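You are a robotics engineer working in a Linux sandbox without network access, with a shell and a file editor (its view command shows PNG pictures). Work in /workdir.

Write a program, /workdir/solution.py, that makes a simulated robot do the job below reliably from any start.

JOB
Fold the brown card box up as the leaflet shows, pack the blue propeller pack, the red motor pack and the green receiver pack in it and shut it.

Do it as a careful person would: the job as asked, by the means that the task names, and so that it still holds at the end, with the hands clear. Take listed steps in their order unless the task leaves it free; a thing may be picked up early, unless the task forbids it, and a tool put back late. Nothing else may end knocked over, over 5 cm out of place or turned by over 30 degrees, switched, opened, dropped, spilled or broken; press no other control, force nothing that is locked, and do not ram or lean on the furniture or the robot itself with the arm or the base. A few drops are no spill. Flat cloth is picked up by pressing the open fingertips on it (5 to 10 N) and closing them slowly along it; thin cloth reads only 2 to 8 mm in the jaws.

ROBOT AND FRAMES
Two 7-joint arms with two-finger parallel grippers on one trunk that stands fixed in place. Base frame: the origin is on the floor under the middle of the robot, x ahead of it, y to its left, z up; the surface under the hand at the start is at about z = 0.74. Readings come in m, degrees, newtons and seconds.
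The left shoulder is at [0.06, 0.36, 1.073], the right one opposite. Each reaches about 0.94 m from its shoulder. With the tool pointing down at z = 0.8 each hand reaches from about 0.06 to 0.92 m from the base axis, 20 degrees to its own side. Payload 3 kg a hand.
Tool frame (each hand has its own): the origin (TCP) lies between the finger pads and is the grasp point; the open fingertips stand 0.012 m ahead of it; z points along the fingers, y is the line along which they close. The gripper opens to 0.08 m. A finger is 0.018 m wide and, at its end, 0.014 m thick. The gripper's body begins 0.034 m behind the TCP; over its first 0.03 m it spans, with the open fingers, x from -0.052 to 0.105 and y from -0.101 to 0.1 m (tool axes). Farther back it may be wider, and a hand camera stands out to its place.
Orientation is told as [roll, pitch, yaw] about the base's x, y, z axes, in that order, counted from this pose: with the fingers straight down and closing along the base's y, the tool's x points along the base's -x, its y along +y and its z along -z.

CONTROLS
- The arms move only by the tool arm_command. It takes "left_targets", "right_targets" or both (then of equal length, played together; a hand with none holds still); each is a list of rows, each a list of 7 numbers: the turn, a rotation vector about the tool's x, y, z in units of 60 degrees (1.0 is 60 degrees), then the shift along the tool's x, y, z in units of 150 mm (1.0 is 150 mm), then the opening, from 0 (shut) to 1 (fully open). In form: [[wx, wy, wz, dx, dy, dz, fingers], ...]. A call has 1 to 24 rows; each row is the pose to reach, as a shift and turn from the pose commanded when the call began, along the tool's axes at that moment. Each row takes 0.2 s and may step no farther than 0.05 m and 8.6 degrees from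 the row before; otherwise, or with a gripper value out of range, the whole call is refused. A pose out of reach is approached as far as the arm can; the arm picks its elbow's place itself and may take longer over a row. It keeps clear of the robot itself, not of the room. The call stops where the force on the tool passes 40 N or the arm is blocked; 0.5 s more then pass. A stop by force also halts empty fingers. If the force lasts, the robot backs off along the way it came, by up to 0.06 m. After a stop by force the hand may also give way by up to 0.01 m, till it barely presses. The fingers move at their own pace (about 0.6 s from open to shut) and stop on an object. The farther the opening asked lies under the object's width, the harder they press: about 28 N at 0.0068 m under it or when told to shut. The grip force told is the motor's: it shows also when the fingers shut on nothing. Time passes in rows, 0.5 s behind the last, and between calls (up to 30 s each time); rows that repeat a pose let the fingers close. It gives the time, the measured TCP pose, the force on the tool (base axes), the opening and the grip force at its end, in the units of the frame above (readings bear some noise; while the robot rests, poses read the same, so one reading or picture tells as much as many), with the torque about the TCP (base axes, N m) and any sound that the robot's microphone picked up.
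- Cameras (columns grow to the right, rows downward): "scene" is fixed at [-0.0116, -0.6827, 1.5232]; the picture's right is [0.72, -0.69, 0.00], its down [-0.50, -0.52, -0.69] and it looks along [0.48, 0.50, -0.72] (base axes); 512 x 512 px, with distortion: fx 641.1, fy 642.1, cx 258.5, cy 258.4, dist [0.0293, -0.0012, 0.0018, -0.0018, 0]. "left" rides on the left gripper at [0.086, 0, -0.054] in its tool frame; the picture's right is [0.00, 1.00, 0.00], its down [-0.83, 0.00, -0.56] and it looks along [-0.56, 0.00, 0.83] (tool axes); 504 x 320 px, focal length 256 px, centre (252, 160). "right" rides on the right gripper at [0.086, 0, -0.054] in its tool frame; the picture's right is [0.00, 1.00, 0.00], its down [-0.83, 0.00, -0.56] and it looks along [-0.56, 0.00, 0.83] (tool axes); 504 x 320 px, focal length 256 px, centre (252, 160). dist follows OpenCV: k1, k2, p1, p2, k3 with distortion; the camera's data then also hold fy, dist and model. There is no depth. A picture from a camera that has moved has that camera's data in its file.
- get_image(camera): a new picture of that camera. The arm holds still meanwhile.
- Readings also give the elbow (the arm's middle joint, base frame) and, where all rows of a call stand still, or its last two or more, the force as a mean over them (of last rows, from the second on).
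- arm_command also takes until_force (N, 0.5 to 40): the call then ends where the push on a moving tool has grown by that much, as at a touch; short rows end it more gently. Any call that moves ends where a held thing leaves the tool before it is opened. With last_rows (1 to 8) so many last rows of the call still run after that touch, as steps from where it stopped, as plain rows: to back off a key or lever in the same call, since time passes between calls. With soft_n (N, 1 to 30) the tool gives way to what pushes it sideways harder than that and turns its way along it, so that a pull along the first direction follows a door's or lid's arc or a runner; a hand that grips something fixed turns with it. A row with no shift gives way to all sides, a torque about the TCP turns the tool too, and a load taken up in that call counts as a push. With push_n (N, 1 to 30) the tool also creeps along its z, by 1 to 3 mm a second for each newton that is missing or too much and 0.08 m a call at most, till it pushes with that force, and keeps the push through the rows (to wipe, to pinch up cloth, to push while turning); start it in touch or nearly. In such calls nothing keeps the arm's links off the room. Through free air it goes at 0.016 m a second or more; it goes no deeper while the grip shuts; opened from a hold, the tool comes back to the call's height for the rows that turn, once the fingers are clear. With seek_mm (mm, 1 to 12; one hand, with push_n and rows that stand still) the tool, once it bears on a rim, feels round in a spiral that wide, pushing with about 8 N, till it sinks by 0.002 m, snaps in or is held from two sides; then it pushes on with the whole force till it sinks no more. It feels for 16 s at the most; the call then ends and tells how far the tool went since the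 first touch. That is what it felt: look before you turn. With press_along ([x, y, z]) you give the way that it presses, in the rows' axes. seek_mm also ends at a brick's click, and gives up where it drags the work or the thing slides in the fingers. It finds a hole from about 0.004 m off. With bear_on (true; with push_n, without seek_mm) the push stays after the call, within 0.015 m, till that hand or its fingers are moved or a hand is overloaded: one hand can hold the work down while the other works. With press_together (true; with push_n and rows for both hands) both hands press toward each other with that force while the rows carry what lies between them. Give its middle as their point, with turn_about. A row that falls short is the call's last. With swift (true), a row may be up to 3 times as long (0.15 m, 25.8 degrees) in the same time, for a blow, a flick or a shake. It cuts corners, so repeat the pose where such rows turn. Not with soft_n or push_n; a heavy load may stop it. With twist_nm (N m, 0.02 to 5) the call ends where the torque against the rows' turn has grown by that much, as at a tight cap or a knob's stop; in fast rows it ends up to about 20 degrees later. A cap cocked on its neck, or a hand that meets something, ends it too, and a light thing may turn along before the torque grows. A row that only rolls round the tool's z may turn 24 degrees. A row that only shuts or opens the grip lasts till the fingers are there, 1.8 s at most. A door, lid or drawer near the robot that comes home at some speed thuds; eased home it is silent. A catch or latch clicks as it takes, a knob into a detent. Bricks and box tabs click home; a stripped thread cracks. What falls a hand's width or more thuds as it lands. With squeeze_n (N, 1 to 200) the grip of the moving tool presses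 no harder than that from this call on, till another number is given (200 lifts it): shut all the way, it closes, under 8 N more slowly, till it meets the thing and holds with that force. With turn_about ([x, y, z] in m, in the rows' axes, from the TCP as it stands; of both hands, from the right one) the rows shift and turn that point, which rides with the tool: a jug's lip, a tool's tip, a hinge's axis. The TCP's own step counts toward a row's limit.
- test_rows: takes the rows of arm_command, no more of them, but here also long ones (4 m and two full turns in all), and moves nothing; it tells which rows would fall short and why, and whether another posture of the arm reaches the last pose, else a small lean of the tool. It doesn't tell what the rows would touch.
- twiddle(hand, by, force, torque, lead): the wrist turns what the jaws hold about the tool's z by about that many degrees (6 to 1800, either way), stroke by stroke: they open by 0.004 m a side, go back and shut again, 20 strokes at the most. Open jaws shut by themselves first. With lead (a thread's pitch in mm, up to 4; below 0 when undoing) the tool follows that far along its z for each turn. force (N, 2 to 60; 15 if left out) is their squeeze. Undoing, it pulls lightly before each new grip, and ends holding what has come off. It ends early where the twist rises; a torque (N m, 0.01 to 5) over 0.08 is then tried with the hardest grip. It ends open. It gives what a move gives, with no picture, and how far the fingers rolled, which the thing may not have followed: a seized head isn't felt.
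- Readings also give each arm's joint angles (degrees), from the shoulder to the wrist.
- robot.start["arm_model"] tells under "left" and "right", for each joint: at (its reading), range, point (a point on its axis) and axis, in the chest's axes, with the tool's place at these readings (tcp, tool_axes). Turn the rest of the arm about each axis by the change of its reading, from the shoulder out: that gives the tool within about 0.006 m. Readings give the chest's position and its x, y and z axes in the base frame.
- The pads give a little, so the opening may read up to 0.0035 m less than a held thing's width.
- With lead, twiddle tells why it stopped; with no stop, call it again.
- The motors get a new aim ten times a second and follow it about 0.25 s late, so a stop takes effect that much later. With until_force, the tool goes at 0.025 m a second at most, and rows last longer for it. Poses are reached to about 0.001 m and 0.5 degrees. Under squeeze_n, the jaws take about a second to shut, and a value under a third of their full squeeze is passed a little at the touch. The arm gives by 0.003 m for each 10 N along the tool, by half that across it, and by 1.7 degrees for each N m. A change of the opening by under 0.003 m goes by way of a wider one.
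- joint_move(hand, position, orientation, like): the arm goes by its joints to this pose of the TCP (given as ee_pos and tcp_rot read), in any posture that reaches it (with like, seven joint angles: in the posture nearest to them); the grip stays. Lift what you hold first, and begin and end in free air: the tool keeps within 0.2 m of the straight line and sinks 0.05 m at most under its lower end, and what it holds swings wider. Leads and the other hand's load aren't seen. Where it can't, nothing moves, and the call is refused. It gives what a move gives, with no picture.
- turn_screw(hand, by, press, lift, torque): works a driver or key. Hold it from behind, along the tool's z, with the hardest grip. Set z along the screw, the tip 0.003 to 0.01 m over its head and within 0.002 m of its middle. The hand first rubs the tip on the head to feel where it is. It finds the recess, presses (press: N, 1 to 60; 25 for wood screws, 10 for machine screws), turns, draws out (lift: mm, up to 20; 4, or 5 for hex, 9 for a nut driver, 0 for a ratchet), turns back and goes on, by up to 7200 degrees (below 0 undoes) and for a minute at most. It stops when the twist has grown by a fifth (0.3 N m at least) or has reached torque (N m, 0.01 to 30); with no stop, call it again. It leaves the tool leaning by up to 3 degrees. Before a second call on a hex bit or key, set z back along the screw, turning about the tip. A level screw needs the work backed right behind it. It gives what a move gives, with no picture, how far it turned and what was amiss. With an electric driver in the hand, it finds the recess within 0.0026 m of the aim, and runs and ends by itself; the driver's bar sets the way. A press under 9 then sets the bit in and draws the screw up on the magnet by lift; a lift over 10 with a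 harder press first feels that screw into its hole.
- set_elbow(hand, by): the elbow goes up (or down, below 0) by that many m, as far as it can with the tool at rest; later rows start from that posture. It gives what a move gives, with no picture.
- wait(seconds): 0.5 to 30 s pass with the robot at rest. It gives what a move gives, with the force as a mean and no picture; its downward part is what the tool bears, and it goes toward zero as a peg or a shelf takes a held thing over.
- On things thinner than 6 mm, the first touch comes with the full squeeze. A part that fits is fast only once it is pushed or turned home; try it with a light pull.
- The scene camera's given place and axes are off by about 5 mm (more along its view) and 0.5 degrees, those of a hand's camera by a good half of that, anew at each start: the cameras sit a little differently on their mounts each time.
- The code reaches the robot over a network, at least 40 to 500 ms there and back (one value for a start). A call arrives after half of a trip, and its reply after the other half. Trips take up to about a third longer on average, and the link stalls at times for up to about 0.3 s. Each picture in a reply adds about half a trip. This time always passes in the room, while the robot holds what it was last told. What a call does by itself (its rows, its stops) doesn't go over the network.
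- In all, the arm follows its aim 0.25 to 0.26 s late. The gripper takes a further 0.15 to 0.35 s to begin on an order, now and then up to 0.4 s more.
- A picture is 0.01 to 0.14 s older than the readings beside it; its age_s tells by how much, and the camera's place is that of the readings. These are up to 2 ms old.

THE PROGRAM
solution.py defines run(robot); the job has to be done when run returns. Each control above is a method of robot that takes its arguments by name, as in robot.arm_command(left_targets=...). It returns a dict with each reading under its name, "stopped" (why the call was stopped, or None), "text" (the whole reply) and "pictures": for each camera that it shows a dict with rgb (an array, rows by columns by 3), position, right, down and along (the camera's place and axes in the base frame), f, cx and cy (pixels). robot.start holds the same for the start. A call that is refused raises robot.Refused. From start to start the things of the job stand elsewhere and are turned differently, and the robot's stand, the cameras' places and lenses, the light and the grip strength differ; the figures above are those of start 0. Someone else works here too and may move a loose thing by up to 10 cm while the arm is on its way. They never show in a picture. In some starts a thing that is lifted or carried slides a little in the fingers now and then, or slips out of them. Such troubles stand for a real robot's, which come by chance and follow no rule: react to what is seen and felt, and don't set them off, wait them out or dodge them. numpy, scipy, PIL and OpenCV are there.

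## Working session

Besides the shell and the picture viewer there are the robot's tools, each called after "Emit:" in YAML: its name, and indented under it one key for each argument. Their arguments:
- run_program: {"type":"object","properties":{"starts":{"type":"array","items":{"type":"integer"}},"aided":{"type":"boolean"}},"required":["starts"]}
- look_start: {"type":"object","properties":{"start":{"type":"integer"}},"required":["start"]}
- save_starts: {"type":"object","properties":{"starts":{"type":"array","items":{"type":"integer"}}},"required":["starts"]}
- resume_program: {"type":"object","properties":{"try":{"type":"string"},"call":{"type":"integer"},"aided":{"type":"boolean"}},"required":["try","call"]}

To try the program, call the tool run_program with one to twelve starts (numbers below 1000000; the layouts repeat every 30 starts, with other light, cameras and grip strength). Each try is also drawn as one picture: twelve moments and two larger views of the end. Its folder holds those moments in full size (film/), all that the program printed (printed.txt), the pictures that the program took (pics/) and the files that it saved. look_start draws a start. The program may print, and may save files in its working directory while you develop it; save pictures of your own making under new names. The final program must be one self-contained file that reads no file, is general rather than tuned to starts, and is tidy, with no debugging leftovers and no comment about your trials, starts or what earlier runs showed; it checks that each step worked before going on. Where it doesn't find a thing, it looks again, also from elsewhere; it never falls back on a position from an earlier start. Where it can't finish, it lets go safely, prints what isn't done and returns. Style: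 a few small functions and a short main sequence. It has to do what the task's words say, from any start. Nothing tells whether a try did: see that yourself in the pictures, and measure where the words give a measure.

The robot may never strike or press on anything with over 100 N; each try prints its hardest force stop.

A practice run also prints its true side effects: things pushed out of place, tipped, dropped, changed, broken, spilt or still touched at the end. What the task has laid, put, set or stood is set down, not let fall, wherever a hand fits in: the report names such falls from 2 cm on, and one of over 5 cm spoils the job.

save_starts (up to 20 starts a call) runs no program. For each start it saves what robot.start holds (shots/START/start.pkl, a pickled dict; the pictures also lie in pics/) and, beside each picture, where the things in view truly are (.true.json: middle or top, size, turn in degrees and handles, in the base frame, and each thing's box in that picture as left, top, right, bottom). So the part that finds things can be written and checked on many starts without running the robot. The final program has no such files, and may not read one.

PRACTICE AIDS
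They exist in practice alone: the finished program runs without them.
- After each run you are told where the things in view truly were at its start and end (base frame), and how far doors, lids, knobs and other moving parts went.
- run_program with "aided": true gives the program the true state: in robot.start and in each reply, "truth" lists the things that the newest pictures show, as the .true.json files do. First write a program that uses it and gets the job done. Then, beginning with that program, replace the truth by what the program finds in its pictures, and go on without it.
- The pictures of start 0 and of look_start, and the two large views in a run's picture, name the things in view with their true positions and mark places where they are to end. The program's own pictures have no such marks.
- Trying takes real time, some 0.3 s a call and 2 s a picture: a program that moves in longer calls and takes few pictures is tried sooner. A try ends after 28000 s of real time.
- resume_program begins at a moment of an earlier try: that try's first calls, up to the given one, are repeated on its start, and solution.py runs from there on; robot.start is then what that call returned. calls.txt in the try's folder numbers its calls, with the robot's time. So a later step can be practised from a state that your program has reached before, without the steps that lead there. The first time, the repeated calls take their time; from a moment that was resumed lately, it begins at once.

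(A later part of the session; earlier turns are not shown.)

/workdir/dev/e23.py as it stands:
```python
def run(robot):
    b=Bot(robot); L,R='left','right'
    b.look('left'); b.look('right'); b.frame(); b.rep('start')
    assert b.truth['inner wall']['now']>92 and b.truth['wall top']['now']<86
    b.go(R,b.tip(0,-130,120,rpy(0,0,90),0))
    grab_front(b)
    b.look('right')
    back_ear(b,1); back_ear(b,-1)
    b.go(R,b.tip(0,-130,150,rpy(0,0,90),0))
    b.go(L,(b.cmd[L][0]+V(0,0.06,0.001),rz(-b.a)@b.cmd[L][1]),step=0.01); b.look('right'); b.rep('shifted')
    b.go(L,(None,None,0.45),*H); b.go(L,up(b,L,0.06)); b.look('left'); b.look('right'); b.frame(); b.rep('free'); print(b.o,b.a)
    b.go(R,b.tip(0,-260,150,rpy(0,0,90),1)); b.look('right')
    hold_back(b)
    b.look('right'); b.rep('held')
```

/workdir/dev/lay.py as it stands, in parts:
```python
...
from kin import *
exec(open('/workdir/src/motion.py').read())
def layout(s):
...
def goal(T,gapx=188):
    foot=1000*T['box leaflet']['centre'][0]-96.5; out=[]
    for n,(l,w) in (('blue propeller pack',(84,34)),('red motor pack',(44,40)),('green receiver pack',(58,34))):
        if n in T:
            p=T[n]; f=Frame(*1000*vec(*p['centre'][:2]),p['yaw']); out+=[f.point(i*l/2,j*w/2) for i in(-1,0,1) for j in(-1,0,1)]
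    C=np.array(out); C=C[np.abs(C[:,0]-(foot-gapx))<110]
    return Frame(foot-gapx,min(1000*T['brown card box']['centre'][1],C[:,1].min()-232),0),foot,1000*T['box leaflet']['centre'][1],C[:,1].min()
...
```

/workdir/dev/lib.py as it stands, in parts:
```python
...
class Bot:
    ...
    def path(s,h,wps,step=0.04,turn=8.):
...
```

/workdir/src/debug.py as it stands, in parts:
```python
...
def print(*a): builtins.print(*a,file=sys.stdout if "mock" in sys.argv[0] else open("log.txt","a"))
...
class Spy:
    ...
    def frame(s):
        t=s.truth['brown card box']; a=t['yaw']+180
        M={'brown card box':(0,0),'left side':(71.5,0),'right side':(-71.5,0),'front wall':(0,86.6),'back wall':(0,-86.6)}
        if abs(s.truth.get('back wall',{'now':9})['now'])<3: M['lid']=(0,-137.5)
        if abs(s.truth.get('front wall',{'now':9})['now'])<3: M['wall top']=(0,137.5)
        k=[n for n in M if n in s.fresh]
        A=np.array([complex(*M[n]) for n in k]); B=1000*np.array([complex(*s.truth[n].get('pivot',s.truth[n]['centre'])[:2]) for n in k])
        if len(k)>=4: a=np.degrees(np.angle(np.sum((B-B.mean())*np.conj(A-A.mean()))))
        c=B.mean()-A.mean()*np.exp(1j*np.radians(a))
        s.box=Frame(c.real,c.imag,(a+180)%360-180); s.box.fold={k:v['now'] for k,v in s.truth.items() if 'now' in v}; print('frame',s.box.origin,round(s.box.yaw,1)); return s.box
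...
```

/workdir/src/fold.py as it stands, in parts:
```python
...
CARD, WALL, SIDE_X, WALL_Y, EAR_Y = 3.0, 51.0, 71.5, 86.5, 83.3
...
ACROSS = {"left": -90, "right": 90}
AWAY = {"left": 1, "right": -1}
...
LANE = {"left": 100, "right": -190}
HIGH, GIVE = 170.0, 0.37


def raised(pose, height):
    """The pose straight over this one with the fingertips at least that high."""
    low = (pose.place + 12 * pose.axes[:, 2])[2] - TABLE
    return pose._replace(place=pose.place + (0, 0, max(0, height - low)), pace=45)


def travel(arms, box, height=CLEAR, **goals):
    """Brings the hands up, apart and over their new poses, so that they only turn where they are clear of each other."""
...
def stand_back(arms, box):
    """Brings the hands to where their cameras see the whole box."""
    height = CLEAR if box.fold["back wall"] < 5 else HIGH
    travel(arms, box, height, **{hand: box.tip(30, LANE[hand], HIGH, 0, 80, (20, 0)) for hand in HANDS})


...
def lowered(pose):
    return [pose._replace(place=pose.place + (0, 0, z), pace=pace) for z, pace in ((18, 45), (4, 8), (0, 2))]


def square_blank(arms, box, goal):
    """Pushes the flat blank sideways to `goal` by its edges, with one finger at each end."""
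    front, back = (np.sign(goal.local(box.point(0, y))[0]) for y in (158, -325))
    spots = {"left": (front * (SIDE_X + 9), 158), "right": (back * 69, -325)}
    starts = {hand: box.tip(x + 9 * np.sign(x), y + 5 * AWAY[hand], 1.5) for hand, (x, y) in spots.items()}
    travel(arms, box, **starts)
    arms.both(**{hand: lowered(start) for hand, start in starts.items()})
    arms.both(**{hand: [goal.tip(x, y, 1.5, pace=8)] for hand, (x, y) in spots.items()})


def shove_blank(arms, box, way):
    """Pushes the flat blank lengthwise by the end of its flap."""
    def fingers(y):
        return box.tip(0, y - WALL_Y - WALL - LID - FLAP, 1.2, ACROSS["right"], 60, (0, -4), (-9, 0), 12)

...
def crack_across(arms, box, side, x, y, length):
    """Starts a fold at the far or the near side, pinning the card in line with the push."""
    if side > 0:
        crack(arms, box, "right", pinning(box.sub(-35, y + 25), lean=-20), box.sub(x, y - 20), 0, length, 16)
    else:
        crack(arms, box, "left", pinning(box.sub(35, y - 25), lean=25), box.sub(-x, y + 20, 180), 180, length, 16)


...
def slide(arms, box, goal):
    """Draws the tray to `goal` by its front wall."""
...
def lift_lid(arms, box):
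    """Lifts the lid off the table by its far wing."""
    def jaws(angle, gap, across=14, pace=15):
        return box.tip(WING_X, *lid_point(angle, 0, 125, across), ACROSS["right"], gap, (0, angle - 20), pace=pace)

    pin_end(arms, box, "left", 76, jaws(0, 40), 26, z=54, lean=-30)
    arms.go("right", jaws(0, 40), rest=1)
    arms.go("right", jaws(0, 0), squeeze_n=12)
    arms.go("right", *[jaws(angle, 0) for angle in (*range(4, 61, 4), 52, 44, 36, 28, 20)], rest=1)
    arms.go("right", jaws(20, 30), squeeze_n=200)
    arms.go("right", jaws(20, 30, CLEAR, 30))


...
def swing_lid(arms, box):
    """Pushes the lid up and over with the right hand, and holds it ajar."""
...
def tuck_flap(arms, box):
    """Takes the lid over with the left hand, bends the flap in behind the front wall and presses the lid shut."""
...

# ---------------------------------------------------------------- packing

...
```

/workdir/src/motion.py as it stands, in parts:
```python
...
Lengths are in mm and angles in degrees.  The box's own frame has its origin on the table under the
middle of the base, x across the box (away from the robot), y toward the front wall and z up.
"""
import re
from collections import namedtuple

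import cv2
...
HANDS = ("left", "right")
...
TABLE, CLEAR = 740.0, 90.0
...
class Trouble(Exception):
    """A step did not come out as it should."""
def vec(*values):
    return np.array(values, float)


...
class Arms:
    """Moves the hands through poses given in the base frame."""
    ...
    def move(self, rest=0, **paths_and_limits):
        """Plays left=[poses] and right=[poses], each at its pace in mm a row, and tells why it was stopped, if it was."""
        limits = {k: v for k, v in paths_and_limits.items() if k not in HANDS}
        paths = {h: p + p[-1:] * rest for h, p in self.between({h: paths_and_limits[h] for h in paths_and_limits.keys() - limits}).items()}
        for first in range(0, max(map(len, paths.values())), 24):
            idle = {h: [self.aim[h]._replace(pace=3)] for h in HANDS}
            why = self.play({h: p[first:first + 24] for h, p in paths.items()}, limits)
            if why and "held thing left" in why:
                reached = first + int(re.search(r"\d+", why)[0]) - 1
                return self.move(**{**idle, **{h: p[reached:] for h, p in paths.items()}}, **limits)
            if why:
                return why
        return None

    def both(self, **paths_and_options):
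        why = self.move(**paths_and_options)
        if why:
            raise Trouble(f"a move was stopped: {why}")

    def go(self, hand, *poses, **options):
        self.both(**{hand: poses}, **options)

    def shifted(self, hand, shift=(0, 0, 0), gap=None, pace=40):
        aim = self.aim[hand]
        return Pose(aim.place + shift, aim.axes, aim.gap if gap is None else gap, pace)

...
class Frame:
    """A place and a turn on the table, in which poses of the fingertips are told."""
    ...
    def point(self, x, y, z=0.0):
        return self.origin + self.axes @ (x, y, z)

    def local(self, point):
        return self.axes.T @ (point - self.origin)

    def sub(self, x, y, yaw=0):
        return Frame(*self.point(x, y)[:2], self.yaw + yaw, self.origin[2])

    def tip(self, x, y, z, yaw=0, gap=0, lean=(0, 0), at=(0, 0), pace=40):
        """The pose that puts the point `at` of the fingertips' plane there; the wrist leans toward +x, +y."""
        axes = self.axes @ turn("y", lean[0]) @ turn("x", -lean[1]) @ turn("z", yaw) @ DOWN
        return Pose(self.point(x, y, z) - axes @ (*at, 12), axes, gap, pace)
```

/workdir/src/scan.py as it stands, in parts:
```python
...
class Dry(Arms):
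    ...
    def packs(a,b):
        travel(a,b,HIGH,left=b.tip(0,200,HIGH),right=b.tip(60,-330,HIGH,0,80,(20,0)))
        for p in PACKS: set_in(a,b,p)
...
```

View /tmp/a.png

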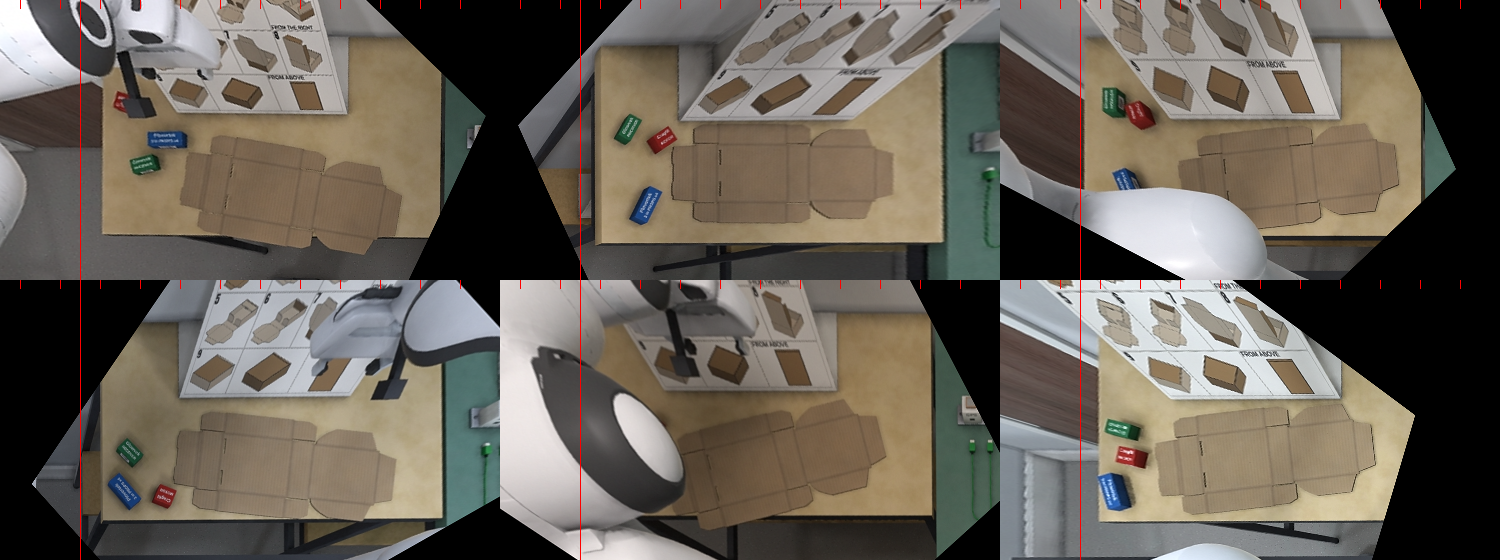

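```bash
cd /workdir; cat > /tmp/p.py <<'E'
import sys; sys.path[:0]=['dev']
from lay import *
import cv2
tiles=[]
def clr(f,yaw,foot,ly):
    p=f.tip(0,0,10,yaw,60); P=[(x,y,z) for x in(-30,30) for y in(-102,-50,0,50,102) for z in(-34,-100)]+[(-52,y,-70) for y in(-15,15)]+[(105,y,-40) for y in(-20,20)]+[(50*np.cos(a),50*np.sin(a),z) for a in np.arange(0,6.2,.78) for z in(-120,-250)]
    C=p.place+np.array(P)@p.axes.T
    return np.maximum((foot-C[:,0])*0.866+(C[:,2]-740)*0.5,np.maximum(np.abs(C[:,1]-ly)-210,C[:,2]-1005)).min()
for n,T in enumerate(L):
    b,foot,ly,py=goal(T); im=np.full((190,130,3),255,'u1'); o=f'{n} x{b.origin[0]:.0f} ly{ly:.0f}'
    px=lambda p:(int((420-(p[1]-ly))/2.5),int((180-(p[0]-foot))/2.5))
    cv2.rectangle(im,px((foot,ly+210)),px((foot+153,ly)),(200,200,200),-1); cv2.rectangle(im,px((foot-301,ly+400)),px((foot+190,ly)),(0,0,0),1)
    for nme,(l,w),c in (('blue propeller pack',(84,34),(255,0,0)),('red motor pack',(44,40),(0,0,255)),('green receiver pack',(58,34),(0,160,0))):
        if nme not in T: continue
        p=T[nme]; f=Frame(*1000*vec(*p['centre'][:2]),p['yaw']); cv2.fillPoly(im,[np.array([px(f.point(i*l/2,j*w/2)) for i,j in((1,1),(1,-1),(-1,-1),(-1,1))])],c)
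        y=(f.yaw+115)%180-115; o+=f" | {nme[0]} {f.origin[0]-foot:.0f},{f.origin[1]-ly:.0f} yaw{y:.0f} c{clr(f,y-f.yaw,foot,ly):.0f}/{clr(f,y-f.yaw+180,foot,ly):.0f}"
    cv2.putText(im,f'{n} {b.origin[0]:.0f} {ly:.0f}',(12,20),0,0.4,(0,0,0)); tiles.append(im); print(o)
cv2.imwrite('/tmp/a.png',np.vstack([np.hstack(tiles[i:i+10]) for i in(0,10,20)]))
E
python3 /tmp/p.py
```

```text
0 x414 ly-170 | b -262,354 yaw58 c167/167 | r -180,315 yaw-103 c104/104 | g 4,323 yaw20 c19/19
1 x414 ly-220 | b -70,231 yaw-88 c-1/-1 | r 18,330 yaw-106 c63/23 | g -130,285 yaw-75 c72/72
2 x414 ly-70 | b -222,312 yaw-112 c128/128 | r -128,320 yaw-87 c85/85 | g 26,283 yaw51 c-15/-15
3 x464 ly-163 | b -260,306 yaw48 c170/170 | r -200,223 yaw-4 c169/112 | g -104,290 yaw-76 c70/70
4 x464 ly-220 | b -182,329 yaw-59 c135/127 | r -68,350 yaw-16 c84/84 | g -64,269 yaw-52 c63/16
5 x414 ly-170 | b -212,299 yaw-26 c168/125 | r -52,260 yaw-56 c53/10 | g -24,342 yaw-29 c68/64
6 x464 ly-120 | b -252,295 yaw6 c211/157 | r -140,352 yaw-112 c77/77 | g 20,292 yaw37 c-18/-18
7 x358 ly-232 | b -200,334 yaw32 c133/133 | r -112,289 yaw-14 c96/44 | g 4,347 yaw19 c31/31
8 x414 ly-120 | b -216,350 yaw-30 c170/130 | r -10,270 yaw0 c10/10 | g -124,288 yaw-66 c86/86
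9 x464 ly-270 | b 14,342 yaw-105 c77/26 | r -254,329 yaw-81 c157/157 | g -92,355 yaw-19 c97/92
10 x350 ly-201 | b -176,304 yaw23 c122/117 | r 4,277 yaw21 c-17/-17 | g 36,344 yaw0 c32/32
11 x464 ly-70 | b -222,316 yaw-31 c175/136 | r -130,355 yaw-91 c113/113 | g -44,303 yaw-31 c53/22
12 x364 ly-220 | b 42,337 yaw-24 c22/22 | r -172,335 yaw64 c107/107 | g -76,315 yaw-102 c54/54
13 x364 ly-220 | b -220,320 yaw5 c185/130 | r -128,314 yaw38 c64/64 | g -16,262 yaw-22 c23/-6
14 x464 ly-220 | b -248,321 yaw-74 c151/151 | r -148,315 yaw60 c80/80 | g -30,329 yaw11 c25/25
15 x364 ly-270 | b -234,348 yaw40 c154/154 | r -248,251 yaw-112 c151/151 | g -138,334 yaw44 c71/71
16 x366 ly-98 | b -188,259 yaw-96 c100/100 | r 36,268 yaw-41 c5/-26 | g -58,211 yaw-55 c28/15
17 x464 ly-170 | b -222,295 yaw60 c131/131 | r -30,299 yaw34 c21/21 | g -112,312 yaw-22 c96/50
18 x364 ly-170 | b 32,301 yaw-56 c38/-7 | r -228,311 yaw18 c174/137 | g -130,347 yaw54 c84/84
19 x514 ly-120 | b -194,318 yaw-68 c118/118 | r -82,240 yaw47 c17/17 | g -52,344 yaw-40 c81/51
20 x464 ly-120 | b -212,342 yaw-28 c168/126 | r -110,322 yaw21 c67/67 | g 44,297 yaw-85 c34/-16
21 x514 ly-170 | b -214,337 yaw-108 c124/124 | r -108,345 yaw-23 c103/76 | g 16,285 yaw53 c-10/-10
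22 x466 ly-248 | b -230,370 yaw-101 c146/146 | r -116,377 yaw14 c81/81 | g -8,275 yaw-99 c19/19
23 x364 ly-120 | b -230,343 yaw17 c177/145 | r -146,299 yaw-102 c73/73 | g -78,324 yaw-104 c60/60
24 x464 ly-220 | b -246,290 yaw-107 c149/149 | r -164,294 yaw-103 c89/89 | g -74,323 yaw-74 c85/54
25 x464 ly-220 | b -230,292 yaw36 c154/146 | r -2,281 yaw-60 c33/-10 | g -120,361 yaw-84 c126/108
26 x414 ly-220 | b -72,333 yaw-64 c83/38 | r 24,295 yaw32 c-17/-17 | g -252,335 yaw41 c168/168
27 x414 ly-270 | b -264,292 yaw-85 c167/167 | r -138,266 yaw-23 c107/60 | g -2,267 yaw60 c-20/-20
28 x466 ly-156 | b -192,381 yaw30 c127/127 | r -182,295 yaw-31 c141/101 | g -80,257 yaw-67 c47/47
29 x416 ly-237 | b -206,340 yaw-32 c162/124 | r -192,266 yaw6 c160/105 | g -78,311 yaw-71 c86/52
```

View /tmp/a.png

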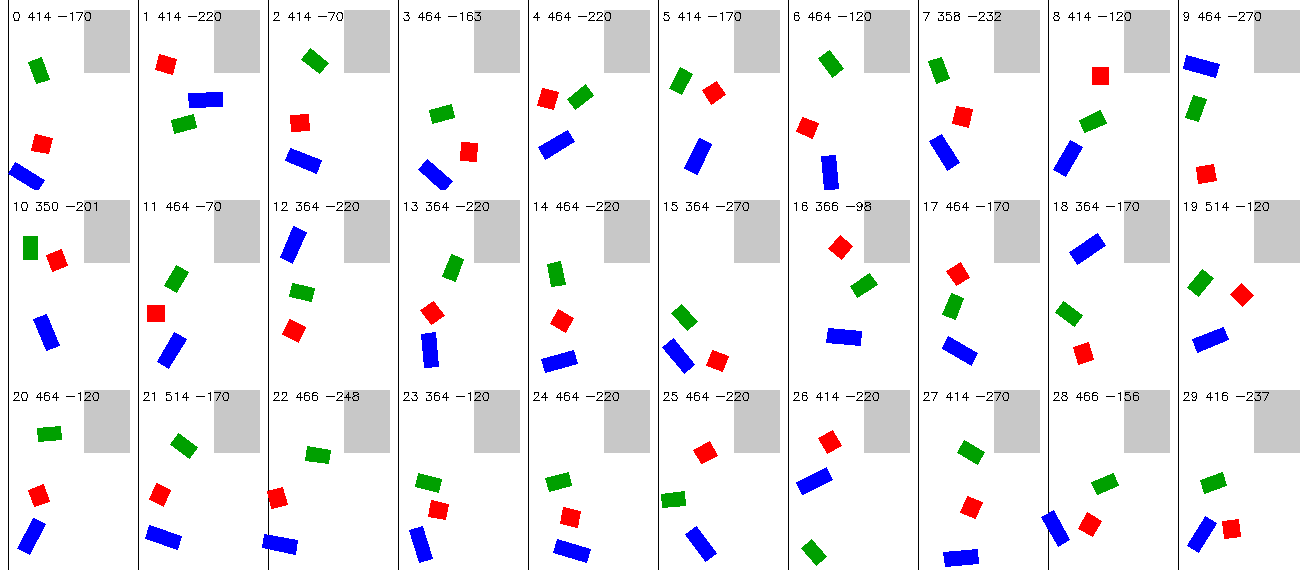

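```bash
cd /workdir; python3 - <<'E'
s=open('src/fold.py').read()
s=s[:s.index('# ---------------------------------------------------------------- packing')].rstrip()+'\n'
s=s.replace('''    height = CLEAR if box.fold["back wall"] < 5 else HIGH
    travel(arms, box, height, **{hand: box.tip(30, LANE[hand], HIGH, 0, 80, (20, 0)) for hand in HANDS})
''','''    height, view = (CLEAR + 20, HIGH) if box.fold["back wall"] < 6 else (HIGH + 20, HIGH + 45)
    travel(arms, box, height, **{hand: box.tip(22, LANE[hand], view, 0, 80, (24, 0)) for hand in HANDS})
''')
s=s.replace('''    spots = {"left": (front * (SIDE_X + 9), 158), "right": (back * 69, -325)}
    starts = {hand: box.tip(x + 9 * np.sign(x), y + 5 * AWAY[hand], 1.5) for hand, (x, y) in spots.items()}
    travel(arms, box, **starts)
    arms.both(**{hand: lowered(start) for hand, start in starts.items()})
    arms.both(**{hand: [goal.tip(x, y, 1.5, pace=8)] for hand, (x, y) in spots.items()})
''','''    spots = {"left": (front * (SIDE_X + 9), 158, 0), "right": (back * 69, -325, 25 * (back < 0))}
    starts = {hand: box.tip(x + 9 * np.sign(x), y + 5 * AWAY[hand], 1.5 + 0.155 * lean, lean=(lean, 0))
              for hand, (x, y, lean) in spots.items()}
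    travel(arms, box, **starts)
    arms.both(**{hand: lowered(start) for hand, start in starts.items()})
    arms.both(**{hand: [goal.tip(x, y, 1.5 + 0.155 * lean, lean=(lean, 0), pace=8)] for hand, (x, y, lean) in spots.items()})
''')
open('src/fold.py','w').write(s)
E
cat > src/main.py <<'E'


# ---------------------------------------------------------------- packing

Pack = namedtuple("Pack", "name size berth hue")
PACKS = (Pack("green receiver pack", (58, 34, 17), (-28, 26), 140), Pack("red motor pack", (44, 40, 20), (33, 26), 0),
         Pack("blue propeller pack", (84, 34, 18), (0, -37), 218))
GRIP_Z, CARRY_Z = 10, 76
GRIPPER = vec(*[(x, y, -34) for x in (-30, 30) for y in (-102, -50, 50, 102)], (-52, 0, -70), (105, -20, -40), (105, 20, -40))
Hold = namedtuple("Hold", "shift turn width")


def outline(frame, length, width):
    """Points round a rectangle on the table."""
    return vec(*[frame.point(x * length / 2, y * width / 2) for x in np.linspace(-1, 1, 5) for y in np.linspace(-1, 1, 5)])


def distance(points, frame, length, width):
    """How far the points keep from a rectangle on the table."""
    return (np.abs(frame.local(points)[:, :2]) - (length / 2, width / 2)).max(axis=1).min()


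def hand_at(spot, hold):
    return spot.sub(hold.shift, 0, hold.turn)


def room(eyes, pack, spot, hold):
    """How much room the left hand has when it holds the pack so at that spot."""
    hand = hand_at(spot, hold)
    if not -150 < (hand.yaw + 180) % 360 - 180 < 66:
        return -100
    pose = hand.tip(0, 0, GRIP_Z)
    x, y, z = eyes.leaflet.local(pose.place + GRIPPER @ pose.axes.T).T
    taken = np.vstack([outline(hand, 18, hold.width + 46), outline(spot, *pack.size[:2])])
    return min(np.maximum(0.5 * z - 0.866 * x, np.abs(y) - LEAFLET / 2).min(), TABLE_BACK - x.max(),
               *[10 + distance(taken, at, *other.size[:2]) for other, at in eyes.packs.items() if other != pack])


def best_hold(eyes, pack):
    length, width, _ = pack.size
    holds = [Hold(shift, turn, width) for shift in (0, -length / 4, length / 4) for turn in (0, 180)]
    holds += [Hold(0, turn, length) for turn in (90, -90) if length < 60]
    return max(holds, key=lambda hold: min(20, room(eyes, pack, eyes.packs[pack], hold)) - abs(hold.shift) / 4 - hold.width / 8)


def holds_it(arms, hold):
    return abs(arms.pose("left").gap - hold.width) < 7


def pick(arms, eyes, pack):
    """Comes over a pack, looks whether it is still there, grips it and lifts it."""
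    for _ in range(4):
        spot, hold = eyes.packs[pack], best_hold(eyes, pack)
        gap = min(80, hold.width + 22)
        arms.go("left", raised(arms.aim["left"], CARRY_Z), hand_at(spot, hold).tip(0, 0, CARRY_Z, gap=gap), rest=1)
        if not eyes.see_pack(pack):
            find_pack(arms, eyes, pack)
        elif np.linalg.norm(eyes.packs[pack].origin - spot.origin) < 15:
            break
    else:
        raise Trouble(f"the {pack.name} does not keep its place")
    hold = best_hold(eyes, pack)
    hand, gap = hand_at(eyes.packs[pack], hold), min(80, hold.width + 22)
    arms.go("left", hand.tip(0, 0, 66, gap=gap), hand.tip(0, 0, 30, gap=gap, pace=20), hand.tip(0, 0, GRIP_Z, gap=gap, pace=5), rest=1)
    arms.go("left", arms.shifted("left", gap=0))
    if holds_it(arms, hold):
        arms.go("left", hand.tip(0, 0, 36, pace=10))
    if not holds_it(arms, hold):
        raise Trouble(f"the {pack.name} is not in the fingers")
    return hold


def set_down(arms, pack, hold, spot, floor, height):
    """Carries the held pack at `height` to the spot and lets go of it on the floor there."""
    def at(z, gap=0, pace=25):
        return hand_at(spot, hold).tip(0, 0, z, gap=gap, pace=pace)

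    arms.go("left", raised(arms.aim["left"], height)._replace(pace=20), at(height), rest=1)
    if not holds_it(arms, hold):
        raise Trouble(f"the {pack.name} slipped out of the fingers")
    arms.move(left=[at(floor + GRIP_Z + 12, pace=10), at(floor + GRIP_Z - 0.5, pace=3)], rest=1, until_force=8)
    arms.go("left", arms.shifted("left", gap=hold.width + 7), rest=1)
    arms.go("left", raised(arms.aim["left"], CARRY_Z)._replace(pace=20))


def find_pack(arms, eyes, pack):
    """Looks for a pack from high over several parts of the table."""
    for x, y in ((-130, 300), (-150, 120), (-60, 330), (-200, 330)):
        arms.go("left", raised(arms.aim["left"], HIGH), eyes.leaflet.tip(x, y, 250, 0, 80, (20, 0)), rest=1)
        if eyes.see_pack(pack):
            return
    raise Trouble(f"the {pack.name} was not found")


def in_tray(eyes, pack):
    return distance(outline(eyes.packs[pack], *pack.size[:2]), eyes.box, 0, 0) < 45 and all(
        np.abs(eyes.box.local(outline(eyes.packs[pack], *pack.size[:2]))).max(axis=0)[:2] < (SIDE_X, WALL_Y - 4))


def stow(arms, eyes, pack):
    arms.go("right", eyes.box.tip(40, -350, HIGH + 45, 0, 80, (24, -10)))
    hold = pick(arms, eyes, pack)
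    berth = eyes.box.sub(*pack.berth, -hold.turn)
    set_down(arms, pack, hold, berth, CARD, CARRY_Z)
    eyes.packs[pack] = berth


def in_the_way(spot, pack, lane):
    return any(distance(outline(spot, *pack.size[:2]), *part) < 0 for part in lane)


def put_aside(arms, eyes, pack, lane):
    """Moves a pack to the nearest free spot beside the leaflet."""
    hold, start = pick(arms, eyes, pack), eyes.packs[pack]
    spots = [eyes.leaflet.sub(x, y, yaw - hold.turn) for x in range(-80, 111, 10) for y in range(270, 381, 10) for yaw in (0, -90)]
    spots = [spot for spot in spots if not in_the_way(spot, pack, lane)
             and eyes.leaflet.local(outline(spot, *pack.size[:2]))[:, 1].max() < TABLE_LEFT]
    spot = max(spots, key=lambda spot: min(20, room(eyes, pack, spot, hold)) + eyes.leaflet.local(spot.origin)[0] / 50, default=start)
    set_down(arms, pack, hold, spot, 0, 42 if eyes.box.fold["far side"] < 10 else CARRY_Z)
    eyes.packs[pack] = spot


def clear_lane(arms, eyes, goal, parts):
    """Moves aside the packs that lie on the box's way to `goal`; `parts` are its (front end, width) with room for the fingers."""
    way = [eyes.box.toward(goal, part) for part in np.linspace(0.25, 1, 4)]
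    lane = [(frame, width, 2 * end) for frame in way for end, width in parts]
    for pack in sorted(PACKS, key=lambda pack: -eyes.packs[pack].origin[0]):
        if in_the_way(eyes.packs[pack], pack, lane):
            put_aside(arms, eyes, pack, lane)
            return False
    return True


# ---------------------------------------------------------------- the job

BLANK_ROOM, TRAY_ROOM = ((156, 275), (228, 205)), ((128, 190),)


def blank_goal(eyes):
    """Where both arms reach all round the blank, and it needs the least room from the packs."""
    x = eyes.leaflet.origin[0] - 188
    corners = np.vstack([outline(spot, *pack.size[:2]) for pack, spot in eyes.packs.items()])
    free = min(corners[np.abs(corners[:, 0] - x) < 105, 1], default=1000) - 234
    return Frame(x, max(np.interp(x, (366, 414, 464, 514), (-90, -150, -180, -160)), min(eyes.box.origin[1], free, -20)), 0)


def blank_error(eyes):
    goal = blank_goal(eyes)
    return max(abs(goal.local(eyes.box.point(0, y))[0]) for y in (158, -325)), goal.local(eyes.box.origin)[1]


def blank_placed(eyes):
    across, along = blank_error(eyes)
    return eyes.box.fold["far side"] > 10 or (across < 7 and -12 < along < 8)


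def place_blank(arms, eyes):
    box, goal, (across, along) = eyes.box, blank_goal(eyes), blank_error(eyes)
    if not clear_lane(arms, eyes, goal, BLANK_ROOM):
        return
    if across < 20 and along < -12:
        shove_blank(arms, box, -along)
    else:
        square_blank(arms, box, goal.sub(0, min(along, 0)))


def tray_goal(eyes):
    """Where both arms reach the lid."""
    x = eyes.leaflet.origin[0] - 188
    return Frame(x, max(np.interp(x, (380, 410, 464, 514), (15, -90, -100, -70)), eyes.box.origin[1]), 0)


def tray_placed(eyes):
    return eyes.box.fold["far wing"] > 10 or max(np.linalg.norm(tray_goal(eyes).local(eyes.box.point(0, y)) - (0, y, 0)) for y in (0, -300)) < 14


def place_tray(arms, eyes):
    goal = tray_goal(eyes)
    if clear_lane(arms, eyes, goal, TRAY_ROOM):
        slide(arms, eyes.box, goal)


def shut(arms, eyes):
    swing_lid(arms, eyes.box)
    eyes.see_box({"back wall": 91, "lid": 61}, ("left",))
    tuck_flap(arms, eyes.box)


Step = namedtuple("Step", "name act done expect tries", defaults=[{}, 3])


def folding(act, args, least, expect):
    """A step that is done once the first panel in `expect` stands at that angle at least."""
    panel = next(iter(expect))
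    return Step(f"fold the {panel}", lambda arms, eyes: act(arms, eyes.box, *args), lambda eyes: eyes.box.fold[panel] > least, expect)


def job():
    return [
        Step("lay the blank straight", place_blank, blank_placed, tries=10),
        *[folding(start_side, (side,), 10, {f"{name} side": 21}) for side, name in SIDES],
        *[folding(fold_side, (side,), 50, {f"{name} side": 63}) for side, name in SIDES],
        *[folding(fold_ear, (side, end), 70, {f"{name} {part} ear": 90}) for end, part in ENDS for side, name in SIDES[::-1]],
        folding(raise_front, (), 40, {"front wall": 58, "inner wall": 20}),
        folding(lock_front, (), 85, {"inner wall": 100, "wall top": 80, "front wall": 90, "far side": 90, "near side": 90}),
        Step("draw the tray along", place_tray, tray_placed, tries=6),
        *[folding(start_wing, (side,), 10, {f"{name} wing": 21}) for side, name in SIDES],
        *[folding(fold_wing, (side,), 70, {f"{name} wing": 90}) for side, name in SIDES],
        folding(lift_lid, (), 6, {"back wall": 12}),
        folding(raise_back, (), 25, {"back wall": 33, "flap": 49}),
        *[Step(f"pack the {pack.name}", partial(stow, pack=pack), partial(in_tray, pack=pack), tries=5) for pack in PACKS],
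        Step("shut the lid", shut, lambda eyes: eyes.box.fold["lid"] > 82, {"back wall": 89, "lid": 90, "flap": 86}),
    ]


def let_go(arms):
    """Opens the fingers a little where they hold something."""
    for hand in HANDS:
        gap = arms.pose(hand).gap
        arms.move(**{hand: [arms.shifted(hand, gap=min(80, gap + 14) if gap > 0.8 else 0)]}, rest=1, squeeze_n=200)


def work(arms, eyes, steps):
    """Does the first step that is not done yet and looks at the outcome, till all are done."""
    tries = Counter()
    while step := next((step for step in steps if not step.done(eyes)), None):
        tries[id(step)] += 1
        if tries[id(step)] > step.tries:
            raise Trouble(f"could not {step.name}")
        try:
            step.act(arms, eyes)
        except Trouble as trouble:
            print(f"While trying to {step.name}: {trouble}")
            let_go(arms)
        eyes.box.fold["back wall"] = max(eyes.box.fold["back wall"], step.expect.get("back wall", 0))
        stand_back(arms, eyes.box)
        eyes.see_box(step.expect)


def survey(arms, eyes):
    """Finds the things from high up, and then views the blank from two ways with each hand to set the cameras right."""
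    middle = Frame(400, -60, 0)
    arms.both(**{hand: [raised(arms.aim[hand], 280), middle.tip(0, 1.15 * LANE[hand], 290, 0, 80, (20, 0))] for hand in HANDS}, rest=1)
    eyes.find_things()
    box = eyes.box
    base = Frame(min(box.origin[0], eyes.leaflet.origin[0] - 170), box.origin[1], 0)
    for yaws, lean in (({"left": 0, "right": 0}, 24), (ACROSS, 0)):
        arms.both(**{hand: [base.tip(lean, LANE[hand], HIGH, yaws[hand], 80, (lean, 0))] for hand in HANDS}, rest=1)
        eyes.calibrate()


def run(robot):
    arms = Arms(robot)
    eyes = Eyes(arms)
    try:
        survey(arms, eyes)
        work(arms, eyes, job())
        print("The box is folded, packed and shut.")
    except Trouble as trouble:
        print("Not done:", trouble)
E
python3 - <<'E'
s=open('/workdir/src/motion.py').read()
s=s.replace("from collections import namedtuple\n","from collections import Counter, namedtuple\nfrom functools import partial\n")
s=s.replace("        return self.axes.T @ (point - self.origin)\n","        return (points - self.origin) @ self.axes\n").replace("def local(self, point):","def local(self, points):")
s=s.replace('''    def tip(self''','''    def toward(self, other, part):
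        return Frame(*(self.origin + part * (other.origin - self.origin))[:2], self.yaw + part * (other.yaw - self.yaw))

    def tip(self''')
s=s.replace('''            idle = {h: [self.aim[h]._replace(pace=3)] for h in HANDS}\n''','').replace('''**{**idle, **{h: p[reached:] for h, p in paths.items()}}''','''**{h: p[reached:] for h, p in paths.items()}''')
open('/workdir/src/motion.py','w').write(s)
s=open('/workdir/src/fold.py').read()
s=s.replace('''HIGH, GIVE = 170.0, 0.37
''','''SIDES, ENDS = ((1, "far"), (-1, "near")), ((1, "front"), (-1, "back"))
HIGH, GIVE = 170.0, 0.37
LEAFLET, TABLE_LEFT, TABLE_BACK = 420.0, 392.0, 185.0
''')
open('/workdir/src/fold.py','w').write(s)
E
grep -n "held thing" -r runs/08*/log.txt | head -3; grep -n -B3 -A8 "held thing" old/src_v1/motion.py
```

```text
91-        for first in range(0, count, 24):
92-            idle = {h: [self.aim[h]._replace(pace=3)] for h in HANDS}
93-            why = self.play({h: p[first:first + 24] for h, p in paths.items()}, limits)
94:            if why and "held thing left" in why:
95-                reached = first + int(re.search(r"\d+", why)[0]) - 1
96-                return self.move(**{**idle, **{h: p[reached:] for h, p in paths.items()}}, **limits)
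97-            if why:
98-                return why
99-        return None
100-
101-    def both(self, **paths_and_options):
102-        why = self.move(**paths_and_options)
```

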